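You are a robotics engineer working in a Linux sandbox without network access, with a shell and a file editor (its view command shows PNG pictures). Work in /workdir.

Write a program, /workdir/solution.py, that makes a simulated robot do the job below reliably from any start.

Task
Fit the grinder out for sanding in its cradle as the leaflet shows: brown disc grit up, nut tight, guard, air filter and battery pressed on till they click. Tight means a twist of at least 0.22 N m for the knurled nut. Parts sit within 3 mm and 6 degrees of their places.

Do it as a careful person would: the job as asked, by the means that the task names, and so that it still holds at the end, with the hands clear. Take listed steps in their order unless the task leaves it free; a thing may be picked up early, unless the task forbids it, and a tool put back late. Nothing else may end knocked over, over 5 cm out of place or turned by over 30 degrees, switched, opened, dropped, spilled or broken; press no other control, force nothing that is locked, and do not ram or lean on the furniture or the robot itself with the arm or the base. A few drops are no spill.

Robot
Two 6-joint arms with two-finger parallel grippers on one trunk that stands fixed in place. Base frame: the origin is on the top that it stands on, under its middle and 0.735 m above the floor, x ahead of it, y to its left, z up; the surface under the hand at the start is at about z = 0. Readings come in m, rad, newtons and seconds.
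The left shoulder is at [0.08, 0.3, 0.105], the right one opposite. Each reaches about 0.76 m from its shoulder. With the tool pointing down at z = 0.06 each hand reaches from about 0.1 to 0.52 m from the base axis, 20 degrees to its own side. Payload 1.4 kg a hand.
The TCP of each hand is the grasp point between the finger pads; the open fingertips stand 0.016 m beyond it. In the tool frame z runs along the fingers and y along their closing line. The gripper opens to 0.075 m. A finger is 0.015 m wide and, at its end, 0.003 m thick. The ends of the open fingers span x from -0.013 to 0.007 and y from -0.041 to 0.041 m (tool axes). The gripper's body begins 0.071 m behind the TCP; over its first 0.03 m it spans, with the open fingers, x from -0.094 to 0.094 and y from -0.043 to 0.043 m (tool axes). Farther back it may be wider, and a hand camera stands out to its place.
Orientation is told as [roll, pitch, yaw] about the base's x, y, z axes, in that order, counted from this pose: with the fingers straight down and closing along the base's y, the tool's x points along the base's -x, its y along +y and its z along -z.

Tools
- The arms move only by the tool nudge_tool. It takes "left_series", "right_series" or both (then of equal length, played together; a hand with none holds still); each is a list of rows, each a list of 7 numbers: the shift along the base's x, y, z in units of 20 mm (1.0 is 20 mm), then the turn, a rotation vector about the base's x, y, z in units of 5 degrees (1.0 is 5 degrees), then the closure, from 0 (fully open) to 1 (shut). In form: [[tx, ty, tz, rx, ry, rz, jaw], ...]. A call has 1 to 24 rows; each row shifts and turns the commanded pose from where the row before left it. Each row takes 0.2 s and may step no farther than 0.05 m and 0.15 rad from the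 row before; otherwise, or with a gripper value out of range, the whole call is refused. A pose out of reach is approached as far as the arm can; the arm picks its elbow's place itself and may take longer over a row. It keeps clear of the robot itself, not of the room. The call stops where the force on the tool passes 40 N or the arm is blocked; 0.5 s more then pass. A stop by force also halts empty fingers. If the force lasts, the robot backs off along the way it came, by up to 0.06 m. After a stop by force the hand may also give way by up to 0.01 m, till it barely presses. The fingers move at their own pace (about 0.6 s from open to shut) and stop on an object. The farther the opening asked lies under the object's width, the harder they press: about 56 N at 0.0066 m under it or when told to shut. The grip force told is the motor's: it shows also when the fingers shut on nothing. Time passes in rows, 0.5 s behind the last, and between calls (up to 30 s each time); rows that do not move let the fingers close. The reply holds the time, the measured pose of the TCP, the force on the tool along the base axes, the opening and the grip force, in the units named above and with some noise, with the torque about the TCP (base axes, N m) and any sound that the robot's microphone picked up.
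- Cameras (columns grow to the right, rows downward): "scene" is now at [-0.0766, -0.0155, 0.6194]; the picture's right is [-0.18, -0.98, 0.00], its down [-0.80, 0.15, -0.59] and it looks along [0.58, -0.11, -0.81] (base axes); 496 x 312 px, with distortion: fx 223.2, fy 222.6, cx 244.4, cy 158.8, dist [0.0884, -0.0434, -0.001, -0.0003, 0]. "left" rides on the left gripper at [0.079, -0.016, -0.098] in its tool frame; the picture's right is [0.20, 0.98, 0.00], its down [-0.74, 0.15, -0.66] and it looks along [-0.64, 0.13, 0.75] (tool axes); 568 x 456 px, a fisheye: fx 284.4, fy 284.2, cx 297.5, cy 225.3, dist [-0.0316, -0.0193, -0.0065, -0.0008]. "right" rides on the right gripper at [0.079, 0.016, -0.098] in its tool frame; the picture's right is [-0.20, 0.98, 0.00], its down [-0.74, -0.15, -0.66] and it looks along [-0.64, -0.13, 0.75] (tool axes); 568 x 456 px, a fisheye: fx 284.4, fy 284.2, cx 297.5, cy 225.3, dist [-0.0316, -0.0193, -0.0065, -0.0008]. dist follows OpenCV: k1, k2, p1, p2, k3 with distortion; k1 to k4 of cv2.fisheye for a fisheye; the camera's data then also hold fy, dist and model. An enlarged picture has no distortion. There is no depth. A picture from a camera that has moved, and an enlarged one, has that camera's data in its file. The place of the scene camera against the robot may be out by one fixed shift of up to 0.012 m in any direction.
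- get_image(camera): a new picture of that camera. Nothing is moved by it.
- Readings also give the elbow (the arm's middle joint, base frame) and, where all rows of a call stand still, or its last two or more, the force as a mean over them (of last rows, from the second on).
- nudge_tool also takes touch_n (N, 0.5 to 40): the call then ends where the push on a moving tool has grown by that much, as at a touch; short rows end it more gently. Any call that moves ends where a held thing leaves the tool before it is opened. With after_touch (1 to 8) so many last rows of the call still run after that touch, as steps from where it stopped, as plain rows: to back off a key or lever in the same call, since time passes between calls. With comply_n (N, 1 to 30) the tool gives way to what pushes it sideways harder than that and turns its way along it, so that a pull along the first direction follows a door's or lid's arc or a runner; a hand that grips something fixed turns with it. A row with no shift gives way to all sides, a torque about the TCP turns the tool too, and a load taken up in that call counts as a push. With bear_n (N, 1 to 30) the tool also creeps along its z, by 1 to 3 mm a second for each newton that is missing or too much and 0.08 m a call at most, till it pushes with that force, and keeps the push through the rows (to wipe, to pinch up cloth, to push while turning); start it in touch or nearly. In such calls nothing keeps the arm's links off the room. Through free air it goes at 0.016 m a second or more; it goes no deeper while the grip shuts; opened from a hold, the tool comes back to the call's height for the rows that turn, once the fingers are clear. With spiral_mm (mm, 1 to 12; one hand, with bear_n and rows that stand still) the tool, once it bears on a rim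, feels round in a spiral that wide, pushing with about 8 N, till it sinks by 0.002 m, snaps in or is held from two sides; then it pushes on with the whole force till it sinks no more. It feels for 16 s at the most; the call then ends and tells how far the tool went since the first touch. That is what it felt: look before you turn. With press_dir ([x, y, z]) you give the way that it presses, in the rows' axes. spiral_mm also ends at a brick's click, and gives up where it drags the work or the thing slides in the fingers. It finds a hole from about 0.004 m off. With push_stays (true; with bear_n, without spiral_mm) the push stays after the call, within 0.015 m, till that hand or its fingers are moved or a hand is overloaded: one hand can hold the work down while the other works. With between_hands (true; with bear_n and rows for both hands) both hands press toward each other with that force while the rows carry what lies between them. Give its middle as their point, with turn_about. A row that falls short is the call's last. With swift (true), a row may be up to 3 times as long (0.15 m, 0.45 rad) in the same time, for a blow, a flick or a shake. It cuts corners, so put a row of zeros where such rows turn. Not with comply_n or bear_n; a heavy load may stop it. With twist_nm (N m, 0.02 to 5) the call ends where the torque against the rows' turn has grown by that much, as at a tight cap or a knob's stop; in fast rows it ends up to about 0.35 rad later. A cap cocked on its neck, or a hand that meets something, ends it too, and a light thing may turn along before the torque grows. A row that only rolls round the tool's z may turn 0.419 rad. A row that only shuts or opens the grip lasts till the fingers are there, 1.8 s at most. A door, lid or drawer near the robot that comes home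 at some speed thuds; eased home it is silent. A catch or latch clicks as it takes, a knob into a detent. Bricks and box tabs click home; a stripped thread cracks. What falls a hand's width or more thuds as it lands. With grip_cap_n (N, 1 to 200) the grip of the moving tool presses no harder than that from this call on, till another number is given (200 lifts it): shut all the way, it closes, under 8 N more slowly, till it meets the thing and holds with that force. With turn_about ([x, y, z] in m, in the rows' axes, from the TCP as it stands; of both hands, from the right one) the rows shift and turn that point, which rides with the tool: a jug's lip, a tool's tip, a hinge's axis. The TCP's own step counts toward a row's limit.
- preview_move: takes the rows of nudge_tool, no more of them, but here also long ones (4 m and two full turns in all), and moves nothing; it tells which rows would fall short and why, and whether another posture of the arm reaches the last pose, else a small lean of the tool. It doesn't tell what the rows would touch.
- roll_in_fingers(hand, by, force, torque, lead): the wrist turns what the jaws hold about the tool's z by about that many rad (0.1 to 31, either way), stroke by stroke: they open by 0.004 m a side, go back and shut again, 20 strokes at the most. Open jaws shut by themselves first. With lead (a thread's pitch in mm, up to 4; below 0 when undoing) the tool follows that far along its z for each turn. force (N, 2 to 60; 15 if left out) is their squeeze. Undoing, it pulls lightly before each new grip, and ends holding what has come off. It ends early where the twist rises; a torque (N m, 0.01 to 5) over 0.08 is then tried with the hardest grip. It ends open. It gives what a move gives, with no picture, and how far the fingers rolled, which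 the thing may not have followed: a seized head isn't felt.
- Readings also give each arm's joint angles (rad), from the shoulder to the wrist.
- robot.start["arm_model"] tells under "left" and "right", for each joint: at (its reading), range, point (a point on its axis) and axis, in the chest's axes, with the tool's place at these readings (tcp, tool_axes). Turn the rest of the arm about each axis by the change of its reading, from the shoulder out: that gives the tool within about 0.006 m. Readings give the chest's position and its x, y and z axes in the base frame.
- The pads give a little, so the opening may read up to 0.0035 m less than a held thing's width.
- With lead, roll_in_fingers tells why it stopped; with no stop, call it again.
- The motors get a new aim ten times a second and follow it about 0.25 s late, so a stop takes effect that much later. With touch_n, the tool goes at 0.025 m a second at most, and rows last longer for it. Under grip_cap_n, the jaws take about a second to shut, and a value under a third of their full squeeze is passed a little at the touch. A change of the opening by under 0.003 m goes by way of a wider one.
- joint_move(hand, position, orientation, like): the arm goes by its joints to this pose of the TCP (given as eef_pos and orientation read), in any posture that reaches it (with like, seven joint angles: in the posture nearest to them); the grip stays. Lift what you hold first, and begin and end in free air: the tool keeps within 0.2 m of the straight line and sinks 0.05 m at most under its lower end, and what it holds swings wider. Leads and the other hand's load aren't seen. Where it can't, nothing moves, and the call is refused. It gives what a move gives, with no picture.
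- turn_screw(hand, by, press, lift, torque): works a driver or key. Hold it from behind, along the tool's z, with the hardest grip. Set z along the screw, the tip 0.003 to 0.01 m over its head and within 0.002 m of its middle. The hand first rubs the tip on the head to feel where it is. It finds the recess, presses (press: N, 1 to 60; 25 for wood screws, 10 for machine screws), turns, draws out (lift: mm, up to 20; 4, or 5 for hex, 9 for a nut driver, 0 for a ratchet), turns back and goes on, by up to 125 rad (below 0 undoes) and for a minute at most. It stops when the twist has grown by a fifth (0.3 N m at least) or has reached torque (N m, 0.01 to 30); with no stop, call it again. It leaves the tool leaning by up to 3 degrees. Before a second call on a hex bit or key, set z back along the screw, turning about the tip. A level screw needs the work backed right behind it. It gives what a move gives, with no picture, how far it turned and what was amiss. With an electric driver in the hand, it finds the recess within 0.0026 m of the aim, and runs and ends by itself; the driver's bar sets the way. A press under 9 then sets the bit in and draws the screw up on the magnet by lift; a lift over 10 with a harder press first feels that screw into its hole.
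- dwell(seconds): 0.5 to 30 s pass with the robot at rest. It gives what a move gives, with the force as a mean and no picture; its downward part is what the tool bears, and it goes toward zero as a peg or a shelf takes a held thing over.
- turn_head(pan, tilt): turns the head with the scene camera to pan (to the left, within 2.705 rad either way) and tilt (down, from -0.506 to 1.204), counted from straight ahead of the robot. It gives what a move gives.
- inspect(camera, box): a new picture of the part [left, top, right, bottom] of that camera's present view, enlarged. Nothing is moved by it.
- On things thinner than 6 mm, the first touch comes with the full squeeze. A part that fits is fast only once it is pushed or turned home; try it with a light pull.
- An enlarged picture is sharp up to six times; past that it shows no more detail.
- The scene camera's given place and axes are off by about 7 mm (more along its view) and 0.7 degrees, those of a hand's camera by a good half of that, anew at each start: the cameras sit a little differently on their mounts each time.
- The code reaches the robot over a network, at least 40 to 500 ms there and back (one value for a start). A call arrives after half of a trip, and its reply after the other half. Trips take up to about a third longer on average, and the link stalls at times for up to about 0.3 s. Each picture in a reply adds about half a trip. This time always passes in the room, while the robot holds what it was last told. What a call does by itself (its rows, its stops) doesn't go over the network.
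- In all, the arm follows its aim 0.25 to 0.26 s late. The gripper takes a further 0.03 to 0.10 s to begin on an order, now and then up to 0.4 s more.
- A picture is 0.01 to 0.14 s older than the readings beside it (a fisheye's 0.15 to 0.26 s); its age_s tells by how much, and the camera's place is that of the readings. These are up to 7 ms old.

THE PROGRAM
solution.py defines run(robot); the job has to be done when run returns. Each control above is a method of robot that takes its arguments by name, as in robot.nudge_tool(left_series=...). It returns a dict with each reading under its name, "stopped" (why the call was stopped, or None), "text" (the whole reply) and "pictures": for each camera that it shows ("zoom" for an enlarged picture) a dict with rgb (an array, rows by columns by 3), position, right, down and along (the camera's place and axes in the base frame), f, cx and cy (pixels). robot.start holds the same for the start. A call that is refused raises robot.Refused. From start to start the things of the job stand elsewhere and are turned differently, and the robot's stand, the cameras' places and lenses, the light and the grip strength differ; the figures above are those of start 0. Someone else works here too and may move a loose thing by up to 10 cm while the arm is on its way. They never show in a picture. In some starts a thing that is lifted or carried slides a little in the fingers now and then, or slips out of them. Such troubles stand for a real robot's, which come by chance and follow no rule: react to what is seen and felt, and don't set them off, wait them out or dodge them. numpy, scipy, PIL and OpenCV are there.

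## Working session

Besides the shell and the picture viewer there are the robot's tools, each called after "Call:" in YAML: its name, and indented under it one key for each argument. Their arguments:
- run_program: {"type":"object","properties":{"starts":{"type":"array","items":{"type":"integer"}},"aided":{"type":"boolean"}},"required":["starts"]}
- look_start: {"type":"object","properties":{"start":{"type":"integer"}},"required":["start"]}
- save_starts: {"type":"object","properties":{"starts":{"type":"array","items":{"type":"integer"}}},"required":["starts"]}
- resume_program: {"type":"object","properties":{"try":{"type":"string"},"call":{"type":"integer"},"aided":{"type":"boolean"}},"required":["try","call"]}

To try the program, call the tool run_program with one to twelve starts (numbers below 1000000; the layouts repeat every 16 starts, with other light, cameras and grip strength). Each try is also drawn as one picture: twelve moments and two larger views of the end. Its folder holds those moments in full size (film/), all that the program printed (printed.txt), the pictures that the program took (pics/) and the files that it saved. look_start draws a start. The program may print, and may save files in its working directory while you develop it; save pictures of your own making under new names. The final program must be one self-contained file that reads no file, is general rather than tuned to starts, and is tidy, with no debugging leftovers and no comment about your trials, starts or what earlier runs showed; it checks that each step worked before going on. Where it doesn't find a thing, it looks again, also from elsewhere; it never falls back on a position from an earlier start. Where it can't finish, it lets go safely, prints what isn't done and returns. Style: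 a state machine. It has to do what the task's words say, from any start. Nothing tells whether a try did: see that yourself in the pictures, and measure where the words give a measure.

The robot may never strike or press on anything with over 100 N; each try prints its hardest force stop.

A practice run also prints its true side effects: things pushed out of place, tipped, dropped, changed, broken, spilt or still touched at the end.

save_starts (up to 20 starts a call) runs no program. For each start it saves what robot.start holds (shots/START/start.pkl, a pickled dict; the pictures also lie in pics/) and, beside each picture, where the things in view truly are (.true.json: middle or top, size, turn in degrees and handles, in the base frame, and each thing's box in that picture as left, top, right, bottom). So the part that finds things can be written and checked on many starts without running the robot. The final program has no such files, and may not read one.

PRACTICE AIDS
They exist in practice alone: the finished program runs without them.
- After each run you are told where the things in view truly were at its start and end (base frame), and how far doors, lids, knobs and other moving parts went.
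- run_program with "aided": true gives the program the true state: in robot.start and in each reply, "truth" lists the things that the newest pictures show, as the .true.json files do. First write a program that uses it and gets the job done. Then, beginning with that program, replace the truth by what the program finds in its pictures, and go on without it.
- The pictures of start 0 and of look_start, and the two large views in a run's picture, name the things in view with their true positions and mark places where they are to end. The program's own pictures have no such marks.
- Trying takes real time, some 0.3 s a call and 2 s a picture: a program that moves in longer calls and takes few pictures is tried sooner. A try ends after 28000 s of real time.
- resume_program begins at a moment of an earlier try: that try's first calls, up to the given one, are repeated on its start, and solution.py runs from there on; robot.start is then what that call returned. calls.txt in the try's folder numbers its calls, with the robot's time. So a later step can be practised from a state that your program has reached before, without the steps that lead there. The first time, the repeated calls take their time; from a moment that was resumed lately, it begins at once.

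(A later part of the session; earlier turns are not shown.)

View /tmp/a.png

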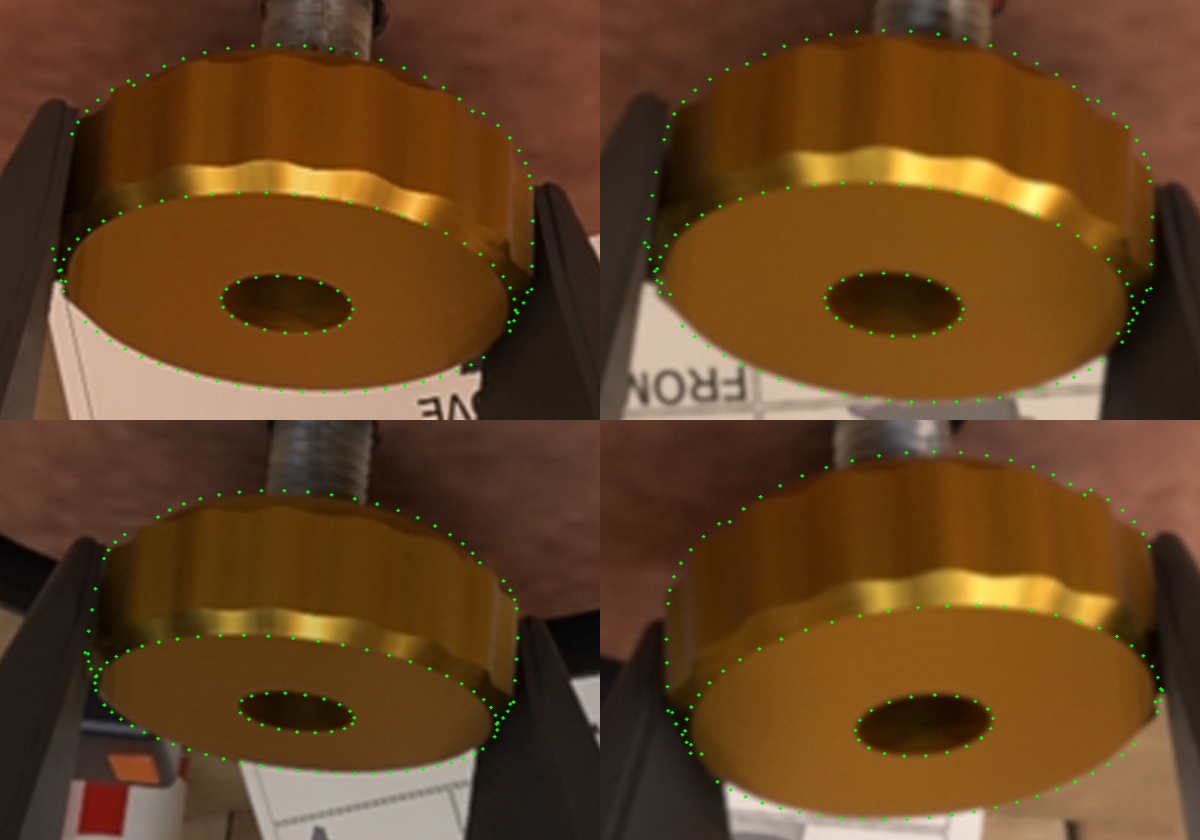

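```bash
cd /workdir && ls && wc -l src/*.py && cat src/90_job.py
```

```text
__pycache__
b.sh
build.sh
dev
ed.py
f.sh
go.py
mont.py
p.sh
pics
q.sh
runs
s.sh
shots
solution.py
src
start0
    99 src/00_geometry.py
    79 src/10_kinematics.py
   366 src/20_shapes.py
   190 src/30_vision.py
   187 src/40_world.py
   163 src/50_planner.py
   155 src/60_arms.py
   260 src/70_eyes.py
   273 src/80_parts.py
   472 src/90_job.py
  2244 total
# ---------------------------------------------------------------------------------------------------------------------
# The job
# ---------------------------------------------------------------------------------------------------------------------

# How far a thing may have been shifted since it was last seen, from the least on.
AT_REST = (spread((0.1, 0.1, 0.01), (0.01, 0.01, 0.1)), spread((6, 6, 0.1), (0.1, 0.1, 6)))
IN_CRADLE = (spread(0.05, 0.03), spread((3, 1, 0.7), (1.5, 0.3, 0.5)))
IN_FINGERS = (spread((0.1, 0.03, 0.1), (0.05, 0.2, 0.05)), spread((4, 0.5, 4), (2, 8, 2)))
ON_SEAT = (spread((0.5, 0.5, 2), 1.5), spread((2, 2, 7), 5))

MOST_SETBACKS, MOST_SHIFTS = 12, 5
DRAG_PUSH, MOST_PUSH, PULL = 3, 20, 0.015
LIGHT_GRIP, FULL_GRIP = 10, 200
NUT_PITCH, MOST_NUT_TURNS = 0.0014, 9
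JOINTS_TWIST, SEATED_TWIST, TIGHT_TWIST = 0.2, 0.25, 0.45


class Job:
    """A state machine: each state is a method that returns the next one."""

    def __init__(self, robot):
        self.world = World()
        self.arms, self.eyes = Arms(robot, self.world), Eyes(robot, self.world)
        self.planner = Planner(self.world)
        self.chooser = Chooser(self.world, self.planner)
        self.to_do = list(PARTS)
        self.side, self.take, self.tried, self.spin = "left", None, [], np.eye(4)
        self.shifts = self.setbacks = self.attempts = 0
        self.stroke, self.turns, self.free_twists = None, 0, [JOINTS_TWIST]

    def run(self):
        state = self.survey
        while state:
            try:
                state = state()
            except Setback as setback:
                state = self.recover(setback)

    def recover(self, setback):
        print(f"Setback: {setback}.")
        self.setbacks += 1
        return self.take_stock if self.setbacks <= MOST_SETBACKS else self.give_up

    @property
    def name(self):
        return self.to_do[0]

    @property
    def part(self):
        return PARTS[self.name]

    @property
    def holder(self):
        """What the part moves with: a hand, the grinder, or nothing."""
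        return self.world.parent[self.name] if self.name in self.world.shapes else None

    # Getting about and looking

    def try_travel(self, side, goal, opening=None):
        """Takes an arm to these joint angles, once the other is out of its way; tells whether there was a clear way."""
        if side != self.side:
            self.park()
            self.side = side
        self.arms.renew_aim(side)
        way = self.planner.route(side, goal, max(self.world.gap[side], opening or 0))
        if way is not None and self.arms.follow(side, way[1:], opening=opening):
            raise Setback("the arm was stopped on its way")
        return way is not None

    def travel(self, side, goal, opening=None):
        if not self.try_travel(side, goal, opening):
            raise Setback("no clear way was found")

    def park(self):
        if np.abs(self.world.true_joints(self.side) - PARK).max() > 0.15:
            self.travel(self.side, PARK)

    def draw_back(self, wider=(0,)):
        """Opens the hand and draws it back, by the opening and the way that leave the most room."""
        world, side = self.world, self.side
        here, obstacles = world.pose(side), self.planner.obstacles()
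        ways = [np.array([near_as_can(side, shift(*unit(share * EZ - here[:3, 2]) * k) @ here) for k in (0.008, 0.016, 0.027, 0.04)])
                for share in ((0, 0.5, 2, 100) if abs(here[2, 1]) < 0.5 else (0,))]
        way, opening = max(product(ways, np.minimum(world.gap[side] + np.array(wider), FULL_GAP)), key=lambda pair: (
            self.planner.clearance(side, *pair, obstacles, close=True).clip(max=AMPLE_CLEARANCE).mean()))
        if any(wider):
            self.arms.jaws(side, opening)
        self.arms.follow(side, way, SLOW, free=False)

    def let_go(self):
        self.draw_back((0.005, 0.009, 0.014))

    def look_from_near(self, points):
        """Brings a hand's camera to where it shows the most of these points; tells whether there is such a place."""
        return any(self.try_travel(side, joints, FULL_GAP) for side, joints in self.eyes.viewpoints(self.planner, points)[:6])

    def look_about(self, picture):
        """Learns from all the standing things that a picture shows."""
        for name in ("grinder", "cradle", *list(KINDS)[1:]):
            if name in self.world.shapes and not self.world.parent[name]:
                if self.eyes.share_in_view(picture.camera, self.eyes.points_of(name), (name,)) > 0.35:
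                    self.world.observe(picture, name, GOOD_FIT)

    def hunt(self, names):
        """Looks at the unseen parts of the table, by the scene camera and then by hand, till these things are found."""
        def missing():
            return [name for name in names if name not in self.world.shapes]

        self.park()
        picture = self.eyes.scene_survey()
        if picture:
            self.eyes.search(picture, missing())
        for _ in range(5):
            if missing() and self.look_from_near(TABLE[self.eyes.unseen] + 0.005 * EZ):
                picture = self.eyes.whole(self.side)
                self.look_about(picture)
                self.eyes.search(picture, missing())
        return not missing()

    def share_shown(self, take):
        """How much of the part the hand's camera will show on the way in."""
        joints = near_as_can(take.side, take.tool(self.world.pose(self.name), 0.028))
        return self.eyes.as_if(take.side, joints).share_in_view(take.side, self.eyes.points_of(self.name), (self.name, take.side))

    def look_at_rest(self, picture, needed):
        fit = self.world.track(picture, self.name, AT_REST, needed)
        if fit.count and fit.quality < needed:
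            self.eyes.lose(self.name)
            raise Setback(f"the {self.part.title} is no longer where it was")
        if self.chooser.take_ease(self.name, self.world.pose(self.name), [self.take]) < 0.6 * self.take.ease - 0.02:
            raise Setback(f"the {self.part.title} has less room than it seemed")

    # The part in the hand

    def is_gripped(self):
        width = self.take.grip.width
        return self.world.gap[self.side] > max(width - 0.006, 0.6 * width - 0.001)

    def is_seen_in_hand(self, picture, upsets=IN_FINGERS):
        """Where the part is hidden, the fingers' opening has to vouch for it."""
        rates = adjoint(inverse(self.world.value[self.name]))
        fit = self.world.track(picture, self.name, [rates @ upset @ rates.T for upset in upsets])
        return fit.quality >= FAIR_FIT or (not fit.count and not KINDS[self.name].level)

    def is_held(self):
        return self.is_gripped() and self.is_seen_in_hand(self.eyes.close_up(self.side, self.eyes.points_of(self.name)))

    def check_hold(self):
        if not self.is_held():
            raise Setback(f"the {self.part.title} is not in the hand")

    def points_at_seat(self):
        around = np.array(lattice((-0.03, 0.03), (-0.03, 0.03), (0.09, 0.13)))
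        return np.vstack([self.eyes.points_of(self.name), carry(self.world.pose("grinder") @ self.part.at(0), around)])

    def look_at_seat(self, *cameras):
        """Measures the held part against the grinder. A hand sees its disc edge-on, so the scene camera has the say."""
        seen, flat = False, KINDS[self.name].level
        for camera in ((self.side, "scene") if flat else cameras) if self.is_gripped() else ():
            picture = self.eyes.close_up(camera, self.points_at_seat())
            self.world.track(picture, "grinder", IN_CRADLE)
            seen |= self.is_seen_in_hand(picture, IN_FINGERS[:1] if flat and camera in SIDES else IN_FINGERS)
        if not seen:
            raise Setback(f"the {self.part.title} is not in the hand")

    def tool_over_seat(self, height):
        place = self.world.pose("grinder") @ self.part.at(height) @ self.spin @ turn(1, self.part.lean)
        return place @ inverse(self.world.value[self.name])

    def on_grinder(self):
        return self.world.relative(self.name, "grinder")[0]

    def off_seat(self):
        """The part's place against its seat, in the grinder's axes."""
        return self.on_grinder()[:3, 3] - self.part.seat

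    def height(self):
        return self.on_grinder()[2, 3]

    def lower(self, height, enough):
        """Lowers the part to a height, and circles there till it has got under enough; tells whether it has."""
        for radius in (0, 0.002, 0.0035):
            goal = self.tool_over_seat(height)
            circling = [shift(*radius * way) @ goal for way in (*circle(12), 0 * EZ) if radius]
            way = [*self.arms.straight(self.side, self.world.pose(self.side), goal), *(joint_angles(self.side, T) for T in circling)]
            self.arms.follow(self.side, way, SLOW, free=False)
            self.look_at_seat(self.side, "scene")
            if self.height() < enough and norm(self.off_seat()[:2]) < self.part.play:
                return True
        return False

    def is_on_seat(self, camera, height):
        """Looks whether the part that was let go lies level at this height of its seat."""
        world, name = self.world, self.name
        world.put(name, self.part.at(height) @ self.spin, spread(0.3, 0.5), "grinder")
        picture = self.eyes.close_up(camera, self.points_at_seat())
        world.track(picture, "grinder", IN_CRADLE)
        if world.track(picture, name, ON_SEAT).quality < FAIR_FIT:
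            return None
        off = inverse(self.part.at(height) @ self.spin) @ self.on_grinder()
        return norm(off[:3, 3]) < 0.003 and lean_of(off) < 6 * DEG

    def check_seat(self, height):
        self.park()
        sits = self.is_on_seat("scene", height)
        if not sits and self.look_from_near(self.eyes.points_of(self.name)):
            sits = self.is_on_seat(self.side, height)
        if sits is None:
            self.eyes.lose(self.name)
        if not sits:
            raise Setback(f"the {self.part.title} does not sit in its place")

    # The nut on the spindle

    def tools_at_nut(self, above=0.0):
        return self.world.pose("grinder") @ shift(z=NUT_GRIP_HEIGHT + above) @ self.stroke

    def pinch_nut(self):
        self.arms.jaws(self.side, 0.0)
        if not self.is_gripped():
            raise Setback("the nut is not between the fingers")

    def turn_hand(self, tools, pace=SWINGING, **options):
        return self.arms.follow(self.side, joint_angles(self.side, tools), pace, **options)

    def twist(self):
        """The reading of the twist about the spindle; it includes the joints' friction."""
        lever = self.world.pose(self.side)[:3, 3] - self.world.pose("nut")[:3, 3]
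        return self.arms.reply[self.side + "_wrist_torque"][2] + np.cross(lever, self.arms.reply[self.side + "_force"])[2]

    def swing_back(self, step=-1):
        self.arms.jaws(self.side, self.take.grip.opening)
        if self.turn_hand(self.tools_at_nut()[step::-1]):
            raise Setback("the hand was stopped at the nut")

    # The states

    def survey(self):
        for side in SIDES:
            self.eyes.mount_hand_camera(side, self.arms.reply)
        for side in SIDES:
            self.arms.follow(side, [np.r_[self.world.joints[side][0], PARK[1:]], PARK])
        self.eyes.mount_scene_camera()
        self.hunt(KINDS)
        return self.find

    def find(self):
        for name in ("grinder", self.name):
            if name not in self.world.shapes and not self.hunt([name]):
                self.eyes.unseen = WORK_AREA.copy()
                raise Setback(f"the {name} was not found")
        return self.approach

    def approach(self):
        world, name = self.world, self.name
        takes = self.chooser.best_takes(name, self.shifts < 2 and not KINDS[name].level, self.tried)
        takes = [take for take in takes if take.direct or self.shifts < MOST_SHIFTS][:16]
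        for take in sorted(takes, key=lambda take: -take.score - 0.6 * min(self.share_shown(take), 0.4)):
            lookout = near_as_can(take.side, shift(z=0.02) @ take.tool(world.pose(name), HOVER))
            if self.try_travel(take.side, lookout, take.grip.opening):
                self.take = take
                break
        else:
            self.eyes.lose(name)
            raise Setback(f"the {self.part.title} cannot be gripped where it lies")
        picture = self.eyes.whole(self.side)
        self.look_about(picture)
        self.look_at_rest(picture, GOOD_FIT)
        return self.close_in

    def close_in(self):
        world, name, side, take = self.world, self.name, self.side, self.take
        self.tried.append(take)
        self.arms.follow(side, joint_angles(side, np.array([take.tool(world.pose(name), back) for back in (0.05, 0.028)])), STEADY)
        self.look_at_rest(self.eyes.close_up(side, self.eyes.points_of(name)), FAIR_FIT)
        way = np.array([take.tool(world.pose(name), back) for back in (0.026, 0.018, 0.009, 0 if KINDS[name].level else -0.003)])
        self.arms.home_in(side, way[0], way[1, :3, 3] - way[0, :3, 3])
        if self.arms.follow(side, joint_angles(side, way[1:]), SLOW, free=False):
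            raise Setback("the hand was stopped on its way in")
        return self.grasp if take.slide is None else self.drag

    def drag(self):
        world, name, take = self.world, self.name, self.take
        self.shifts, self.tried = self.shifts + 1, []
        way = joint_angles(self.side, np.array(take.way_on(world.pose(name))))
        self.arms.follow(self.side, way, SLOW, free=False, push=DRAG_PUSH)
        world.value[name] = shift(*take.slide[-1, :3]) @ world.value[name]
        world.loosen(name, spread((4, 4, 0), 0))
        self.arms.glide(self.side, shift(z=0.01) @ world.pose(self.side), SLOW, free=False)
        self.draw_back()
        return self.approach

    def grasp(self):
        world, arms, name, side, held = self.world, self.arms, self.name, self.side, self.take.grip.held
        if KINDS[name].level:
            arms.jaws(side, 0.0, grip_cap_n=LIGHT_GRIP)
            arms.glide(side, shift(z=0.03) @ world.pose(side), SLOW, free=False)
        arms.jaws(side, 0.0, grip_cap_n=FULL_GRIP)
        world.put(name, inverse(held), adjoint(held) @ spread((3, 0.7, 3), (1.5, 4, 1.5)) @ adjoint(held).T, side)
        if not self.is_gripped():
            raise Setback(f"the fingers missed the {self.part.title}")
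        self.attempts = arms.clicks = 0
        return self.lift

    def lift(self):
        world, side = self.world, self.side
        here = world.pose(side)
        ways = [np.array([near_as_can(side, shift(*way * k) @ here) for k in (0.02, 0.035, HOVER)]) for way in (EZ, -here[:3, 2])]
        obstacles, load = self.planner.obstacles(), self.planner.load(side)
        way = max(ways, key=lambda Q: min(0.01, self.planner.clearance(side, Q, world.gap[side], obstacles, load).min()))
        self.arms.follow(side, way, STEADY)
        self.check_hold()
        return self.carry if self.take.direct else self.set_aside

    def set_aside(self):
        world, name, side = self.world, self.name, self.side
        self.shifts, self.tried = self.shifts + 1, []
        place = self.chooser.resting_place(name, side, inverse(world.value[name]), world.gap[side])
        if place is None:
            raise Setback(f"there is no room to put the {self.part.title} down")
        self.travel(side, joint_angles(side, shift(z=0.03) @ place @ inverse(world.value[name])))
        self.check_hold()
        self.arms.glide(side, shift(z=-0.003) @ place @ inverse(world.value[name]), SLOW, free=False)
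        world.attach(name, None)
        self.let_go()
        world.loosen(name, spread(2, 2))
        world.rest(name, place)
        self.arms.follow(side, [near_as_can(side, shift(z=0.02) @ world.pose(side))], STEADY)
        return self.approach if self.setbacks <= MOST_SETBACKS else self.give_up

    def carry(self):
        world, name, side, part = self.world, self.name, self.side, self.part
        self.attempts += 1
        eases = self.chooser.seat_ease(name, side, inverse(world.value[name]), world.gap[side])
        if (eases.max() <= 0 or self.attempts > 3) and not KINDS[name].level:
            return self.set_aside
        if eases.max() <= 0:
            raise Setback(f"the {part.title} cannot be fitted as it is held")
        self.spin = spins_of(name)[np.argmax(eases + 0.1 * (np.roll(eases, 1) + np.roll(eases, -1)))]
        self.travel(side, near_as_can(side, self.tool_over_seat(part.clear + 0.025)))
        self.look_at_seat("scene", side)
        return self.align

    def align(self):
        side, height = self.side, self.part.entry + 0.005
        self.arms.glide(side, self.tool_over_seat(height + 0.009), SLOW)
        self.look_at_seat(side, "scene")
        for _ in range(4):
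            self.arms.settle(side, self.tool_over_seat(height))
            if norm(self.off_seat()[:2]) < 0.8 * MM:
                break
        self.look_at_seat(side)
        return self.insert

    def insert(self):
        part = self.part
        inside = part.entry - part.lead_in
        if not self.lower(max(inside - 0.0067, part.release - 0.002), max(inside, part.release + 0.002)):
            if self.height() > inside + 0.0028 or norm(self.off_seat()[:2]) > 0.0015:
                raise Setback(f"the {part.title} does not go on")
        if self.height() > part.release + 0.003 and not self.lower(part.release, part.release + 0.006):
            raise Setback(f"the {part.title} jams")
        return self.press if part.clicks and not self.arms.clicks else self.release

    def press(self):
        """Pushes ever harder till the part clicks. If none is heard, a light pull tells whether it is fast."""
        arms, side = self.arms, self.side
        aim, force = arms.aim[side], 0
        point = (self.world.pose(side)[:3, 3] + 2 * self.world.pose(self.name)[:3, 3]) / 3
        while not arms.clicks and force < MOST_PUSH:
            arms.bear(side, aim, point, force + np.array([1, 2, 3, 3]))
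            force += 3
        arms.bear(side, aim, point, np.linspace(force, 0, 5))
        if not arms.clicks:
            seated = self.world.pose(side)
            arms.glide(side, shift(z=PULL) @ seated, SLOW, free=False)
            self.look_at_seat(side, "scene")
            if self.off_seat()[2] > PULL / 3:
                raise Setback(f"the {self.part.title} did not click")
            arms.glide(side, seated, SLOW, free=False)
        return self.release

    def release(self):
        self.world.attach(self.name, "grinder")
        self.let_go()
        return self.reach_nut if self.name == "nut" else self.verify

    def reach_nut(self):
        world = self.world
        side, grip, angles = self.chooser.stroke()
        self.take, self.stroke = replace(self.take, side=side, grip=grip), turn(2, angles) @ grip.tool
        self.travel(side, near_as_can(side, self.tools_at_nut(0.03)[0]), grip.opening)
        for above in (0.03, 0.012):
            self.arms.follow(side, [near_as_can(side, self.tools_at_nut(above)[0])], SLOW)
            if self.is_on_seat(side, np.clip(self.height(), self.part.seat[2], self.part.release)) is None:
                self.eyes.lose("nut")
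                raise Setback("the nut is not on the spindle")
        self.arms.home_in(side, self.tools_at_nut()[0])
        return self.tighten if self.height() < self.part.seat[2] + 0.003 else self.screw

    def screw(self):
        """One stroke; the twist cuts it short once the nut is seated."""
        self.pinch_nut()
        if self.turn_hand(self.tools_at_nut(), free=False, twist_nm=SEATED_TWIST):
            self.let_go()
            return self.reach_nut
        self.free_twists.append(self.twist())
        self.swing_back()
        turned = (len(self.stroke) - 1) * STROKE_STEP / 360
        self.turns += turned
        self.world.value["nut"] = self.part.at(max(self.height() - NUT_PITCH * turned, self.part.seat[2]))
        if self.turns > MOST_NUT_TURNS:
            self.turns = 0
            raise Setback("the nut does not run down")
        return self.screw

    def tighten(self):
        """Step by step, till the twist has grown well past what is asked."""
        self.pinch_nut()
        for step, tool in enumerate(self.tools_at_nut()[1:]):
            if self.turn_hand(tool[None], SLOW, free=False):
                raise Setback("the fingers slipped off the nut")
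            twist = self.twist() - np.median(self.free_twists)
            if twist > TIGHT_TWIST:
                self.let_go()
                return self.verify
            if step > 3 and twist < TIGHT_TWIST / 3:
                break
        self.swing_back(step)
        return self.screw

    def verify(self):
        self.check_seat(self.part.seat[2])
        shapes, seat = self.world.shapes, self.part.at(self.part.seat[2]) @ turn(2, yaw_of(self.on_grinder()))
        shapes["grinder"] = shapes["grinder"].with_part(shapes.pop(self.name), seat)
        self.to_do.pop(0)
        self.shifts, self.setbacks, self.tried = 0, 0, []
        return self.find if self.to_do else self.finish

    def take_stock(self):
        """After a setback: finds out whether the hand still has the part, and gets it clear."""
        world, side = self.world, self.side
        if self.holder == side and self.part.clicks and self.arms.clicks and norm(self.off_seat()) < 0.01:
            return self.release
        if self.holder == side and self.is_held():
            rise = self.part.clear + 0.02 - self.height() if norm(self.off_seat()[:2]) < 0.02 else 0.02
            self.arms.follow(side, [near_as_can(side, shift(z=z) @ world.pose(side)) for z in np.linspace(0, max(rise, 0.01), 6)[1:]], STEADY)
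            return self.carry if self.take.direct else self.set_aside
        if self.holder == side:
            self.eyes.lose(self.name)
        if self.planner.clearance(side, world.true_joints(side)[None], world.gap[side], self.planner.obstacles()) < ROUTE_CLEARANCE:
            self.let_go()
        return self.reach_nut if self.name == "nut" and self.holder == "grinder" else self.find

    def finish(self):
        self.park()
        print("The grinder is fitted out for sanding.")

    def give_up(self):
        """Puts down what the hand holds, draws the arm back and tells what is left."""
        if self.holder in SIDES and self.setbacks == MOST_SETBACKS + 1 and self.is_gripped():
            self.setbacks += 1
            return self.set_aside
        with suppress(Setback):
            if self.holder not in SIDES:
                self.let_go()
            self.park()
        print("Not done: " + ", ".join(PARTS[name].title for name in self.to_do) + ".")


def run(robot):
    Job(robot).run()
```

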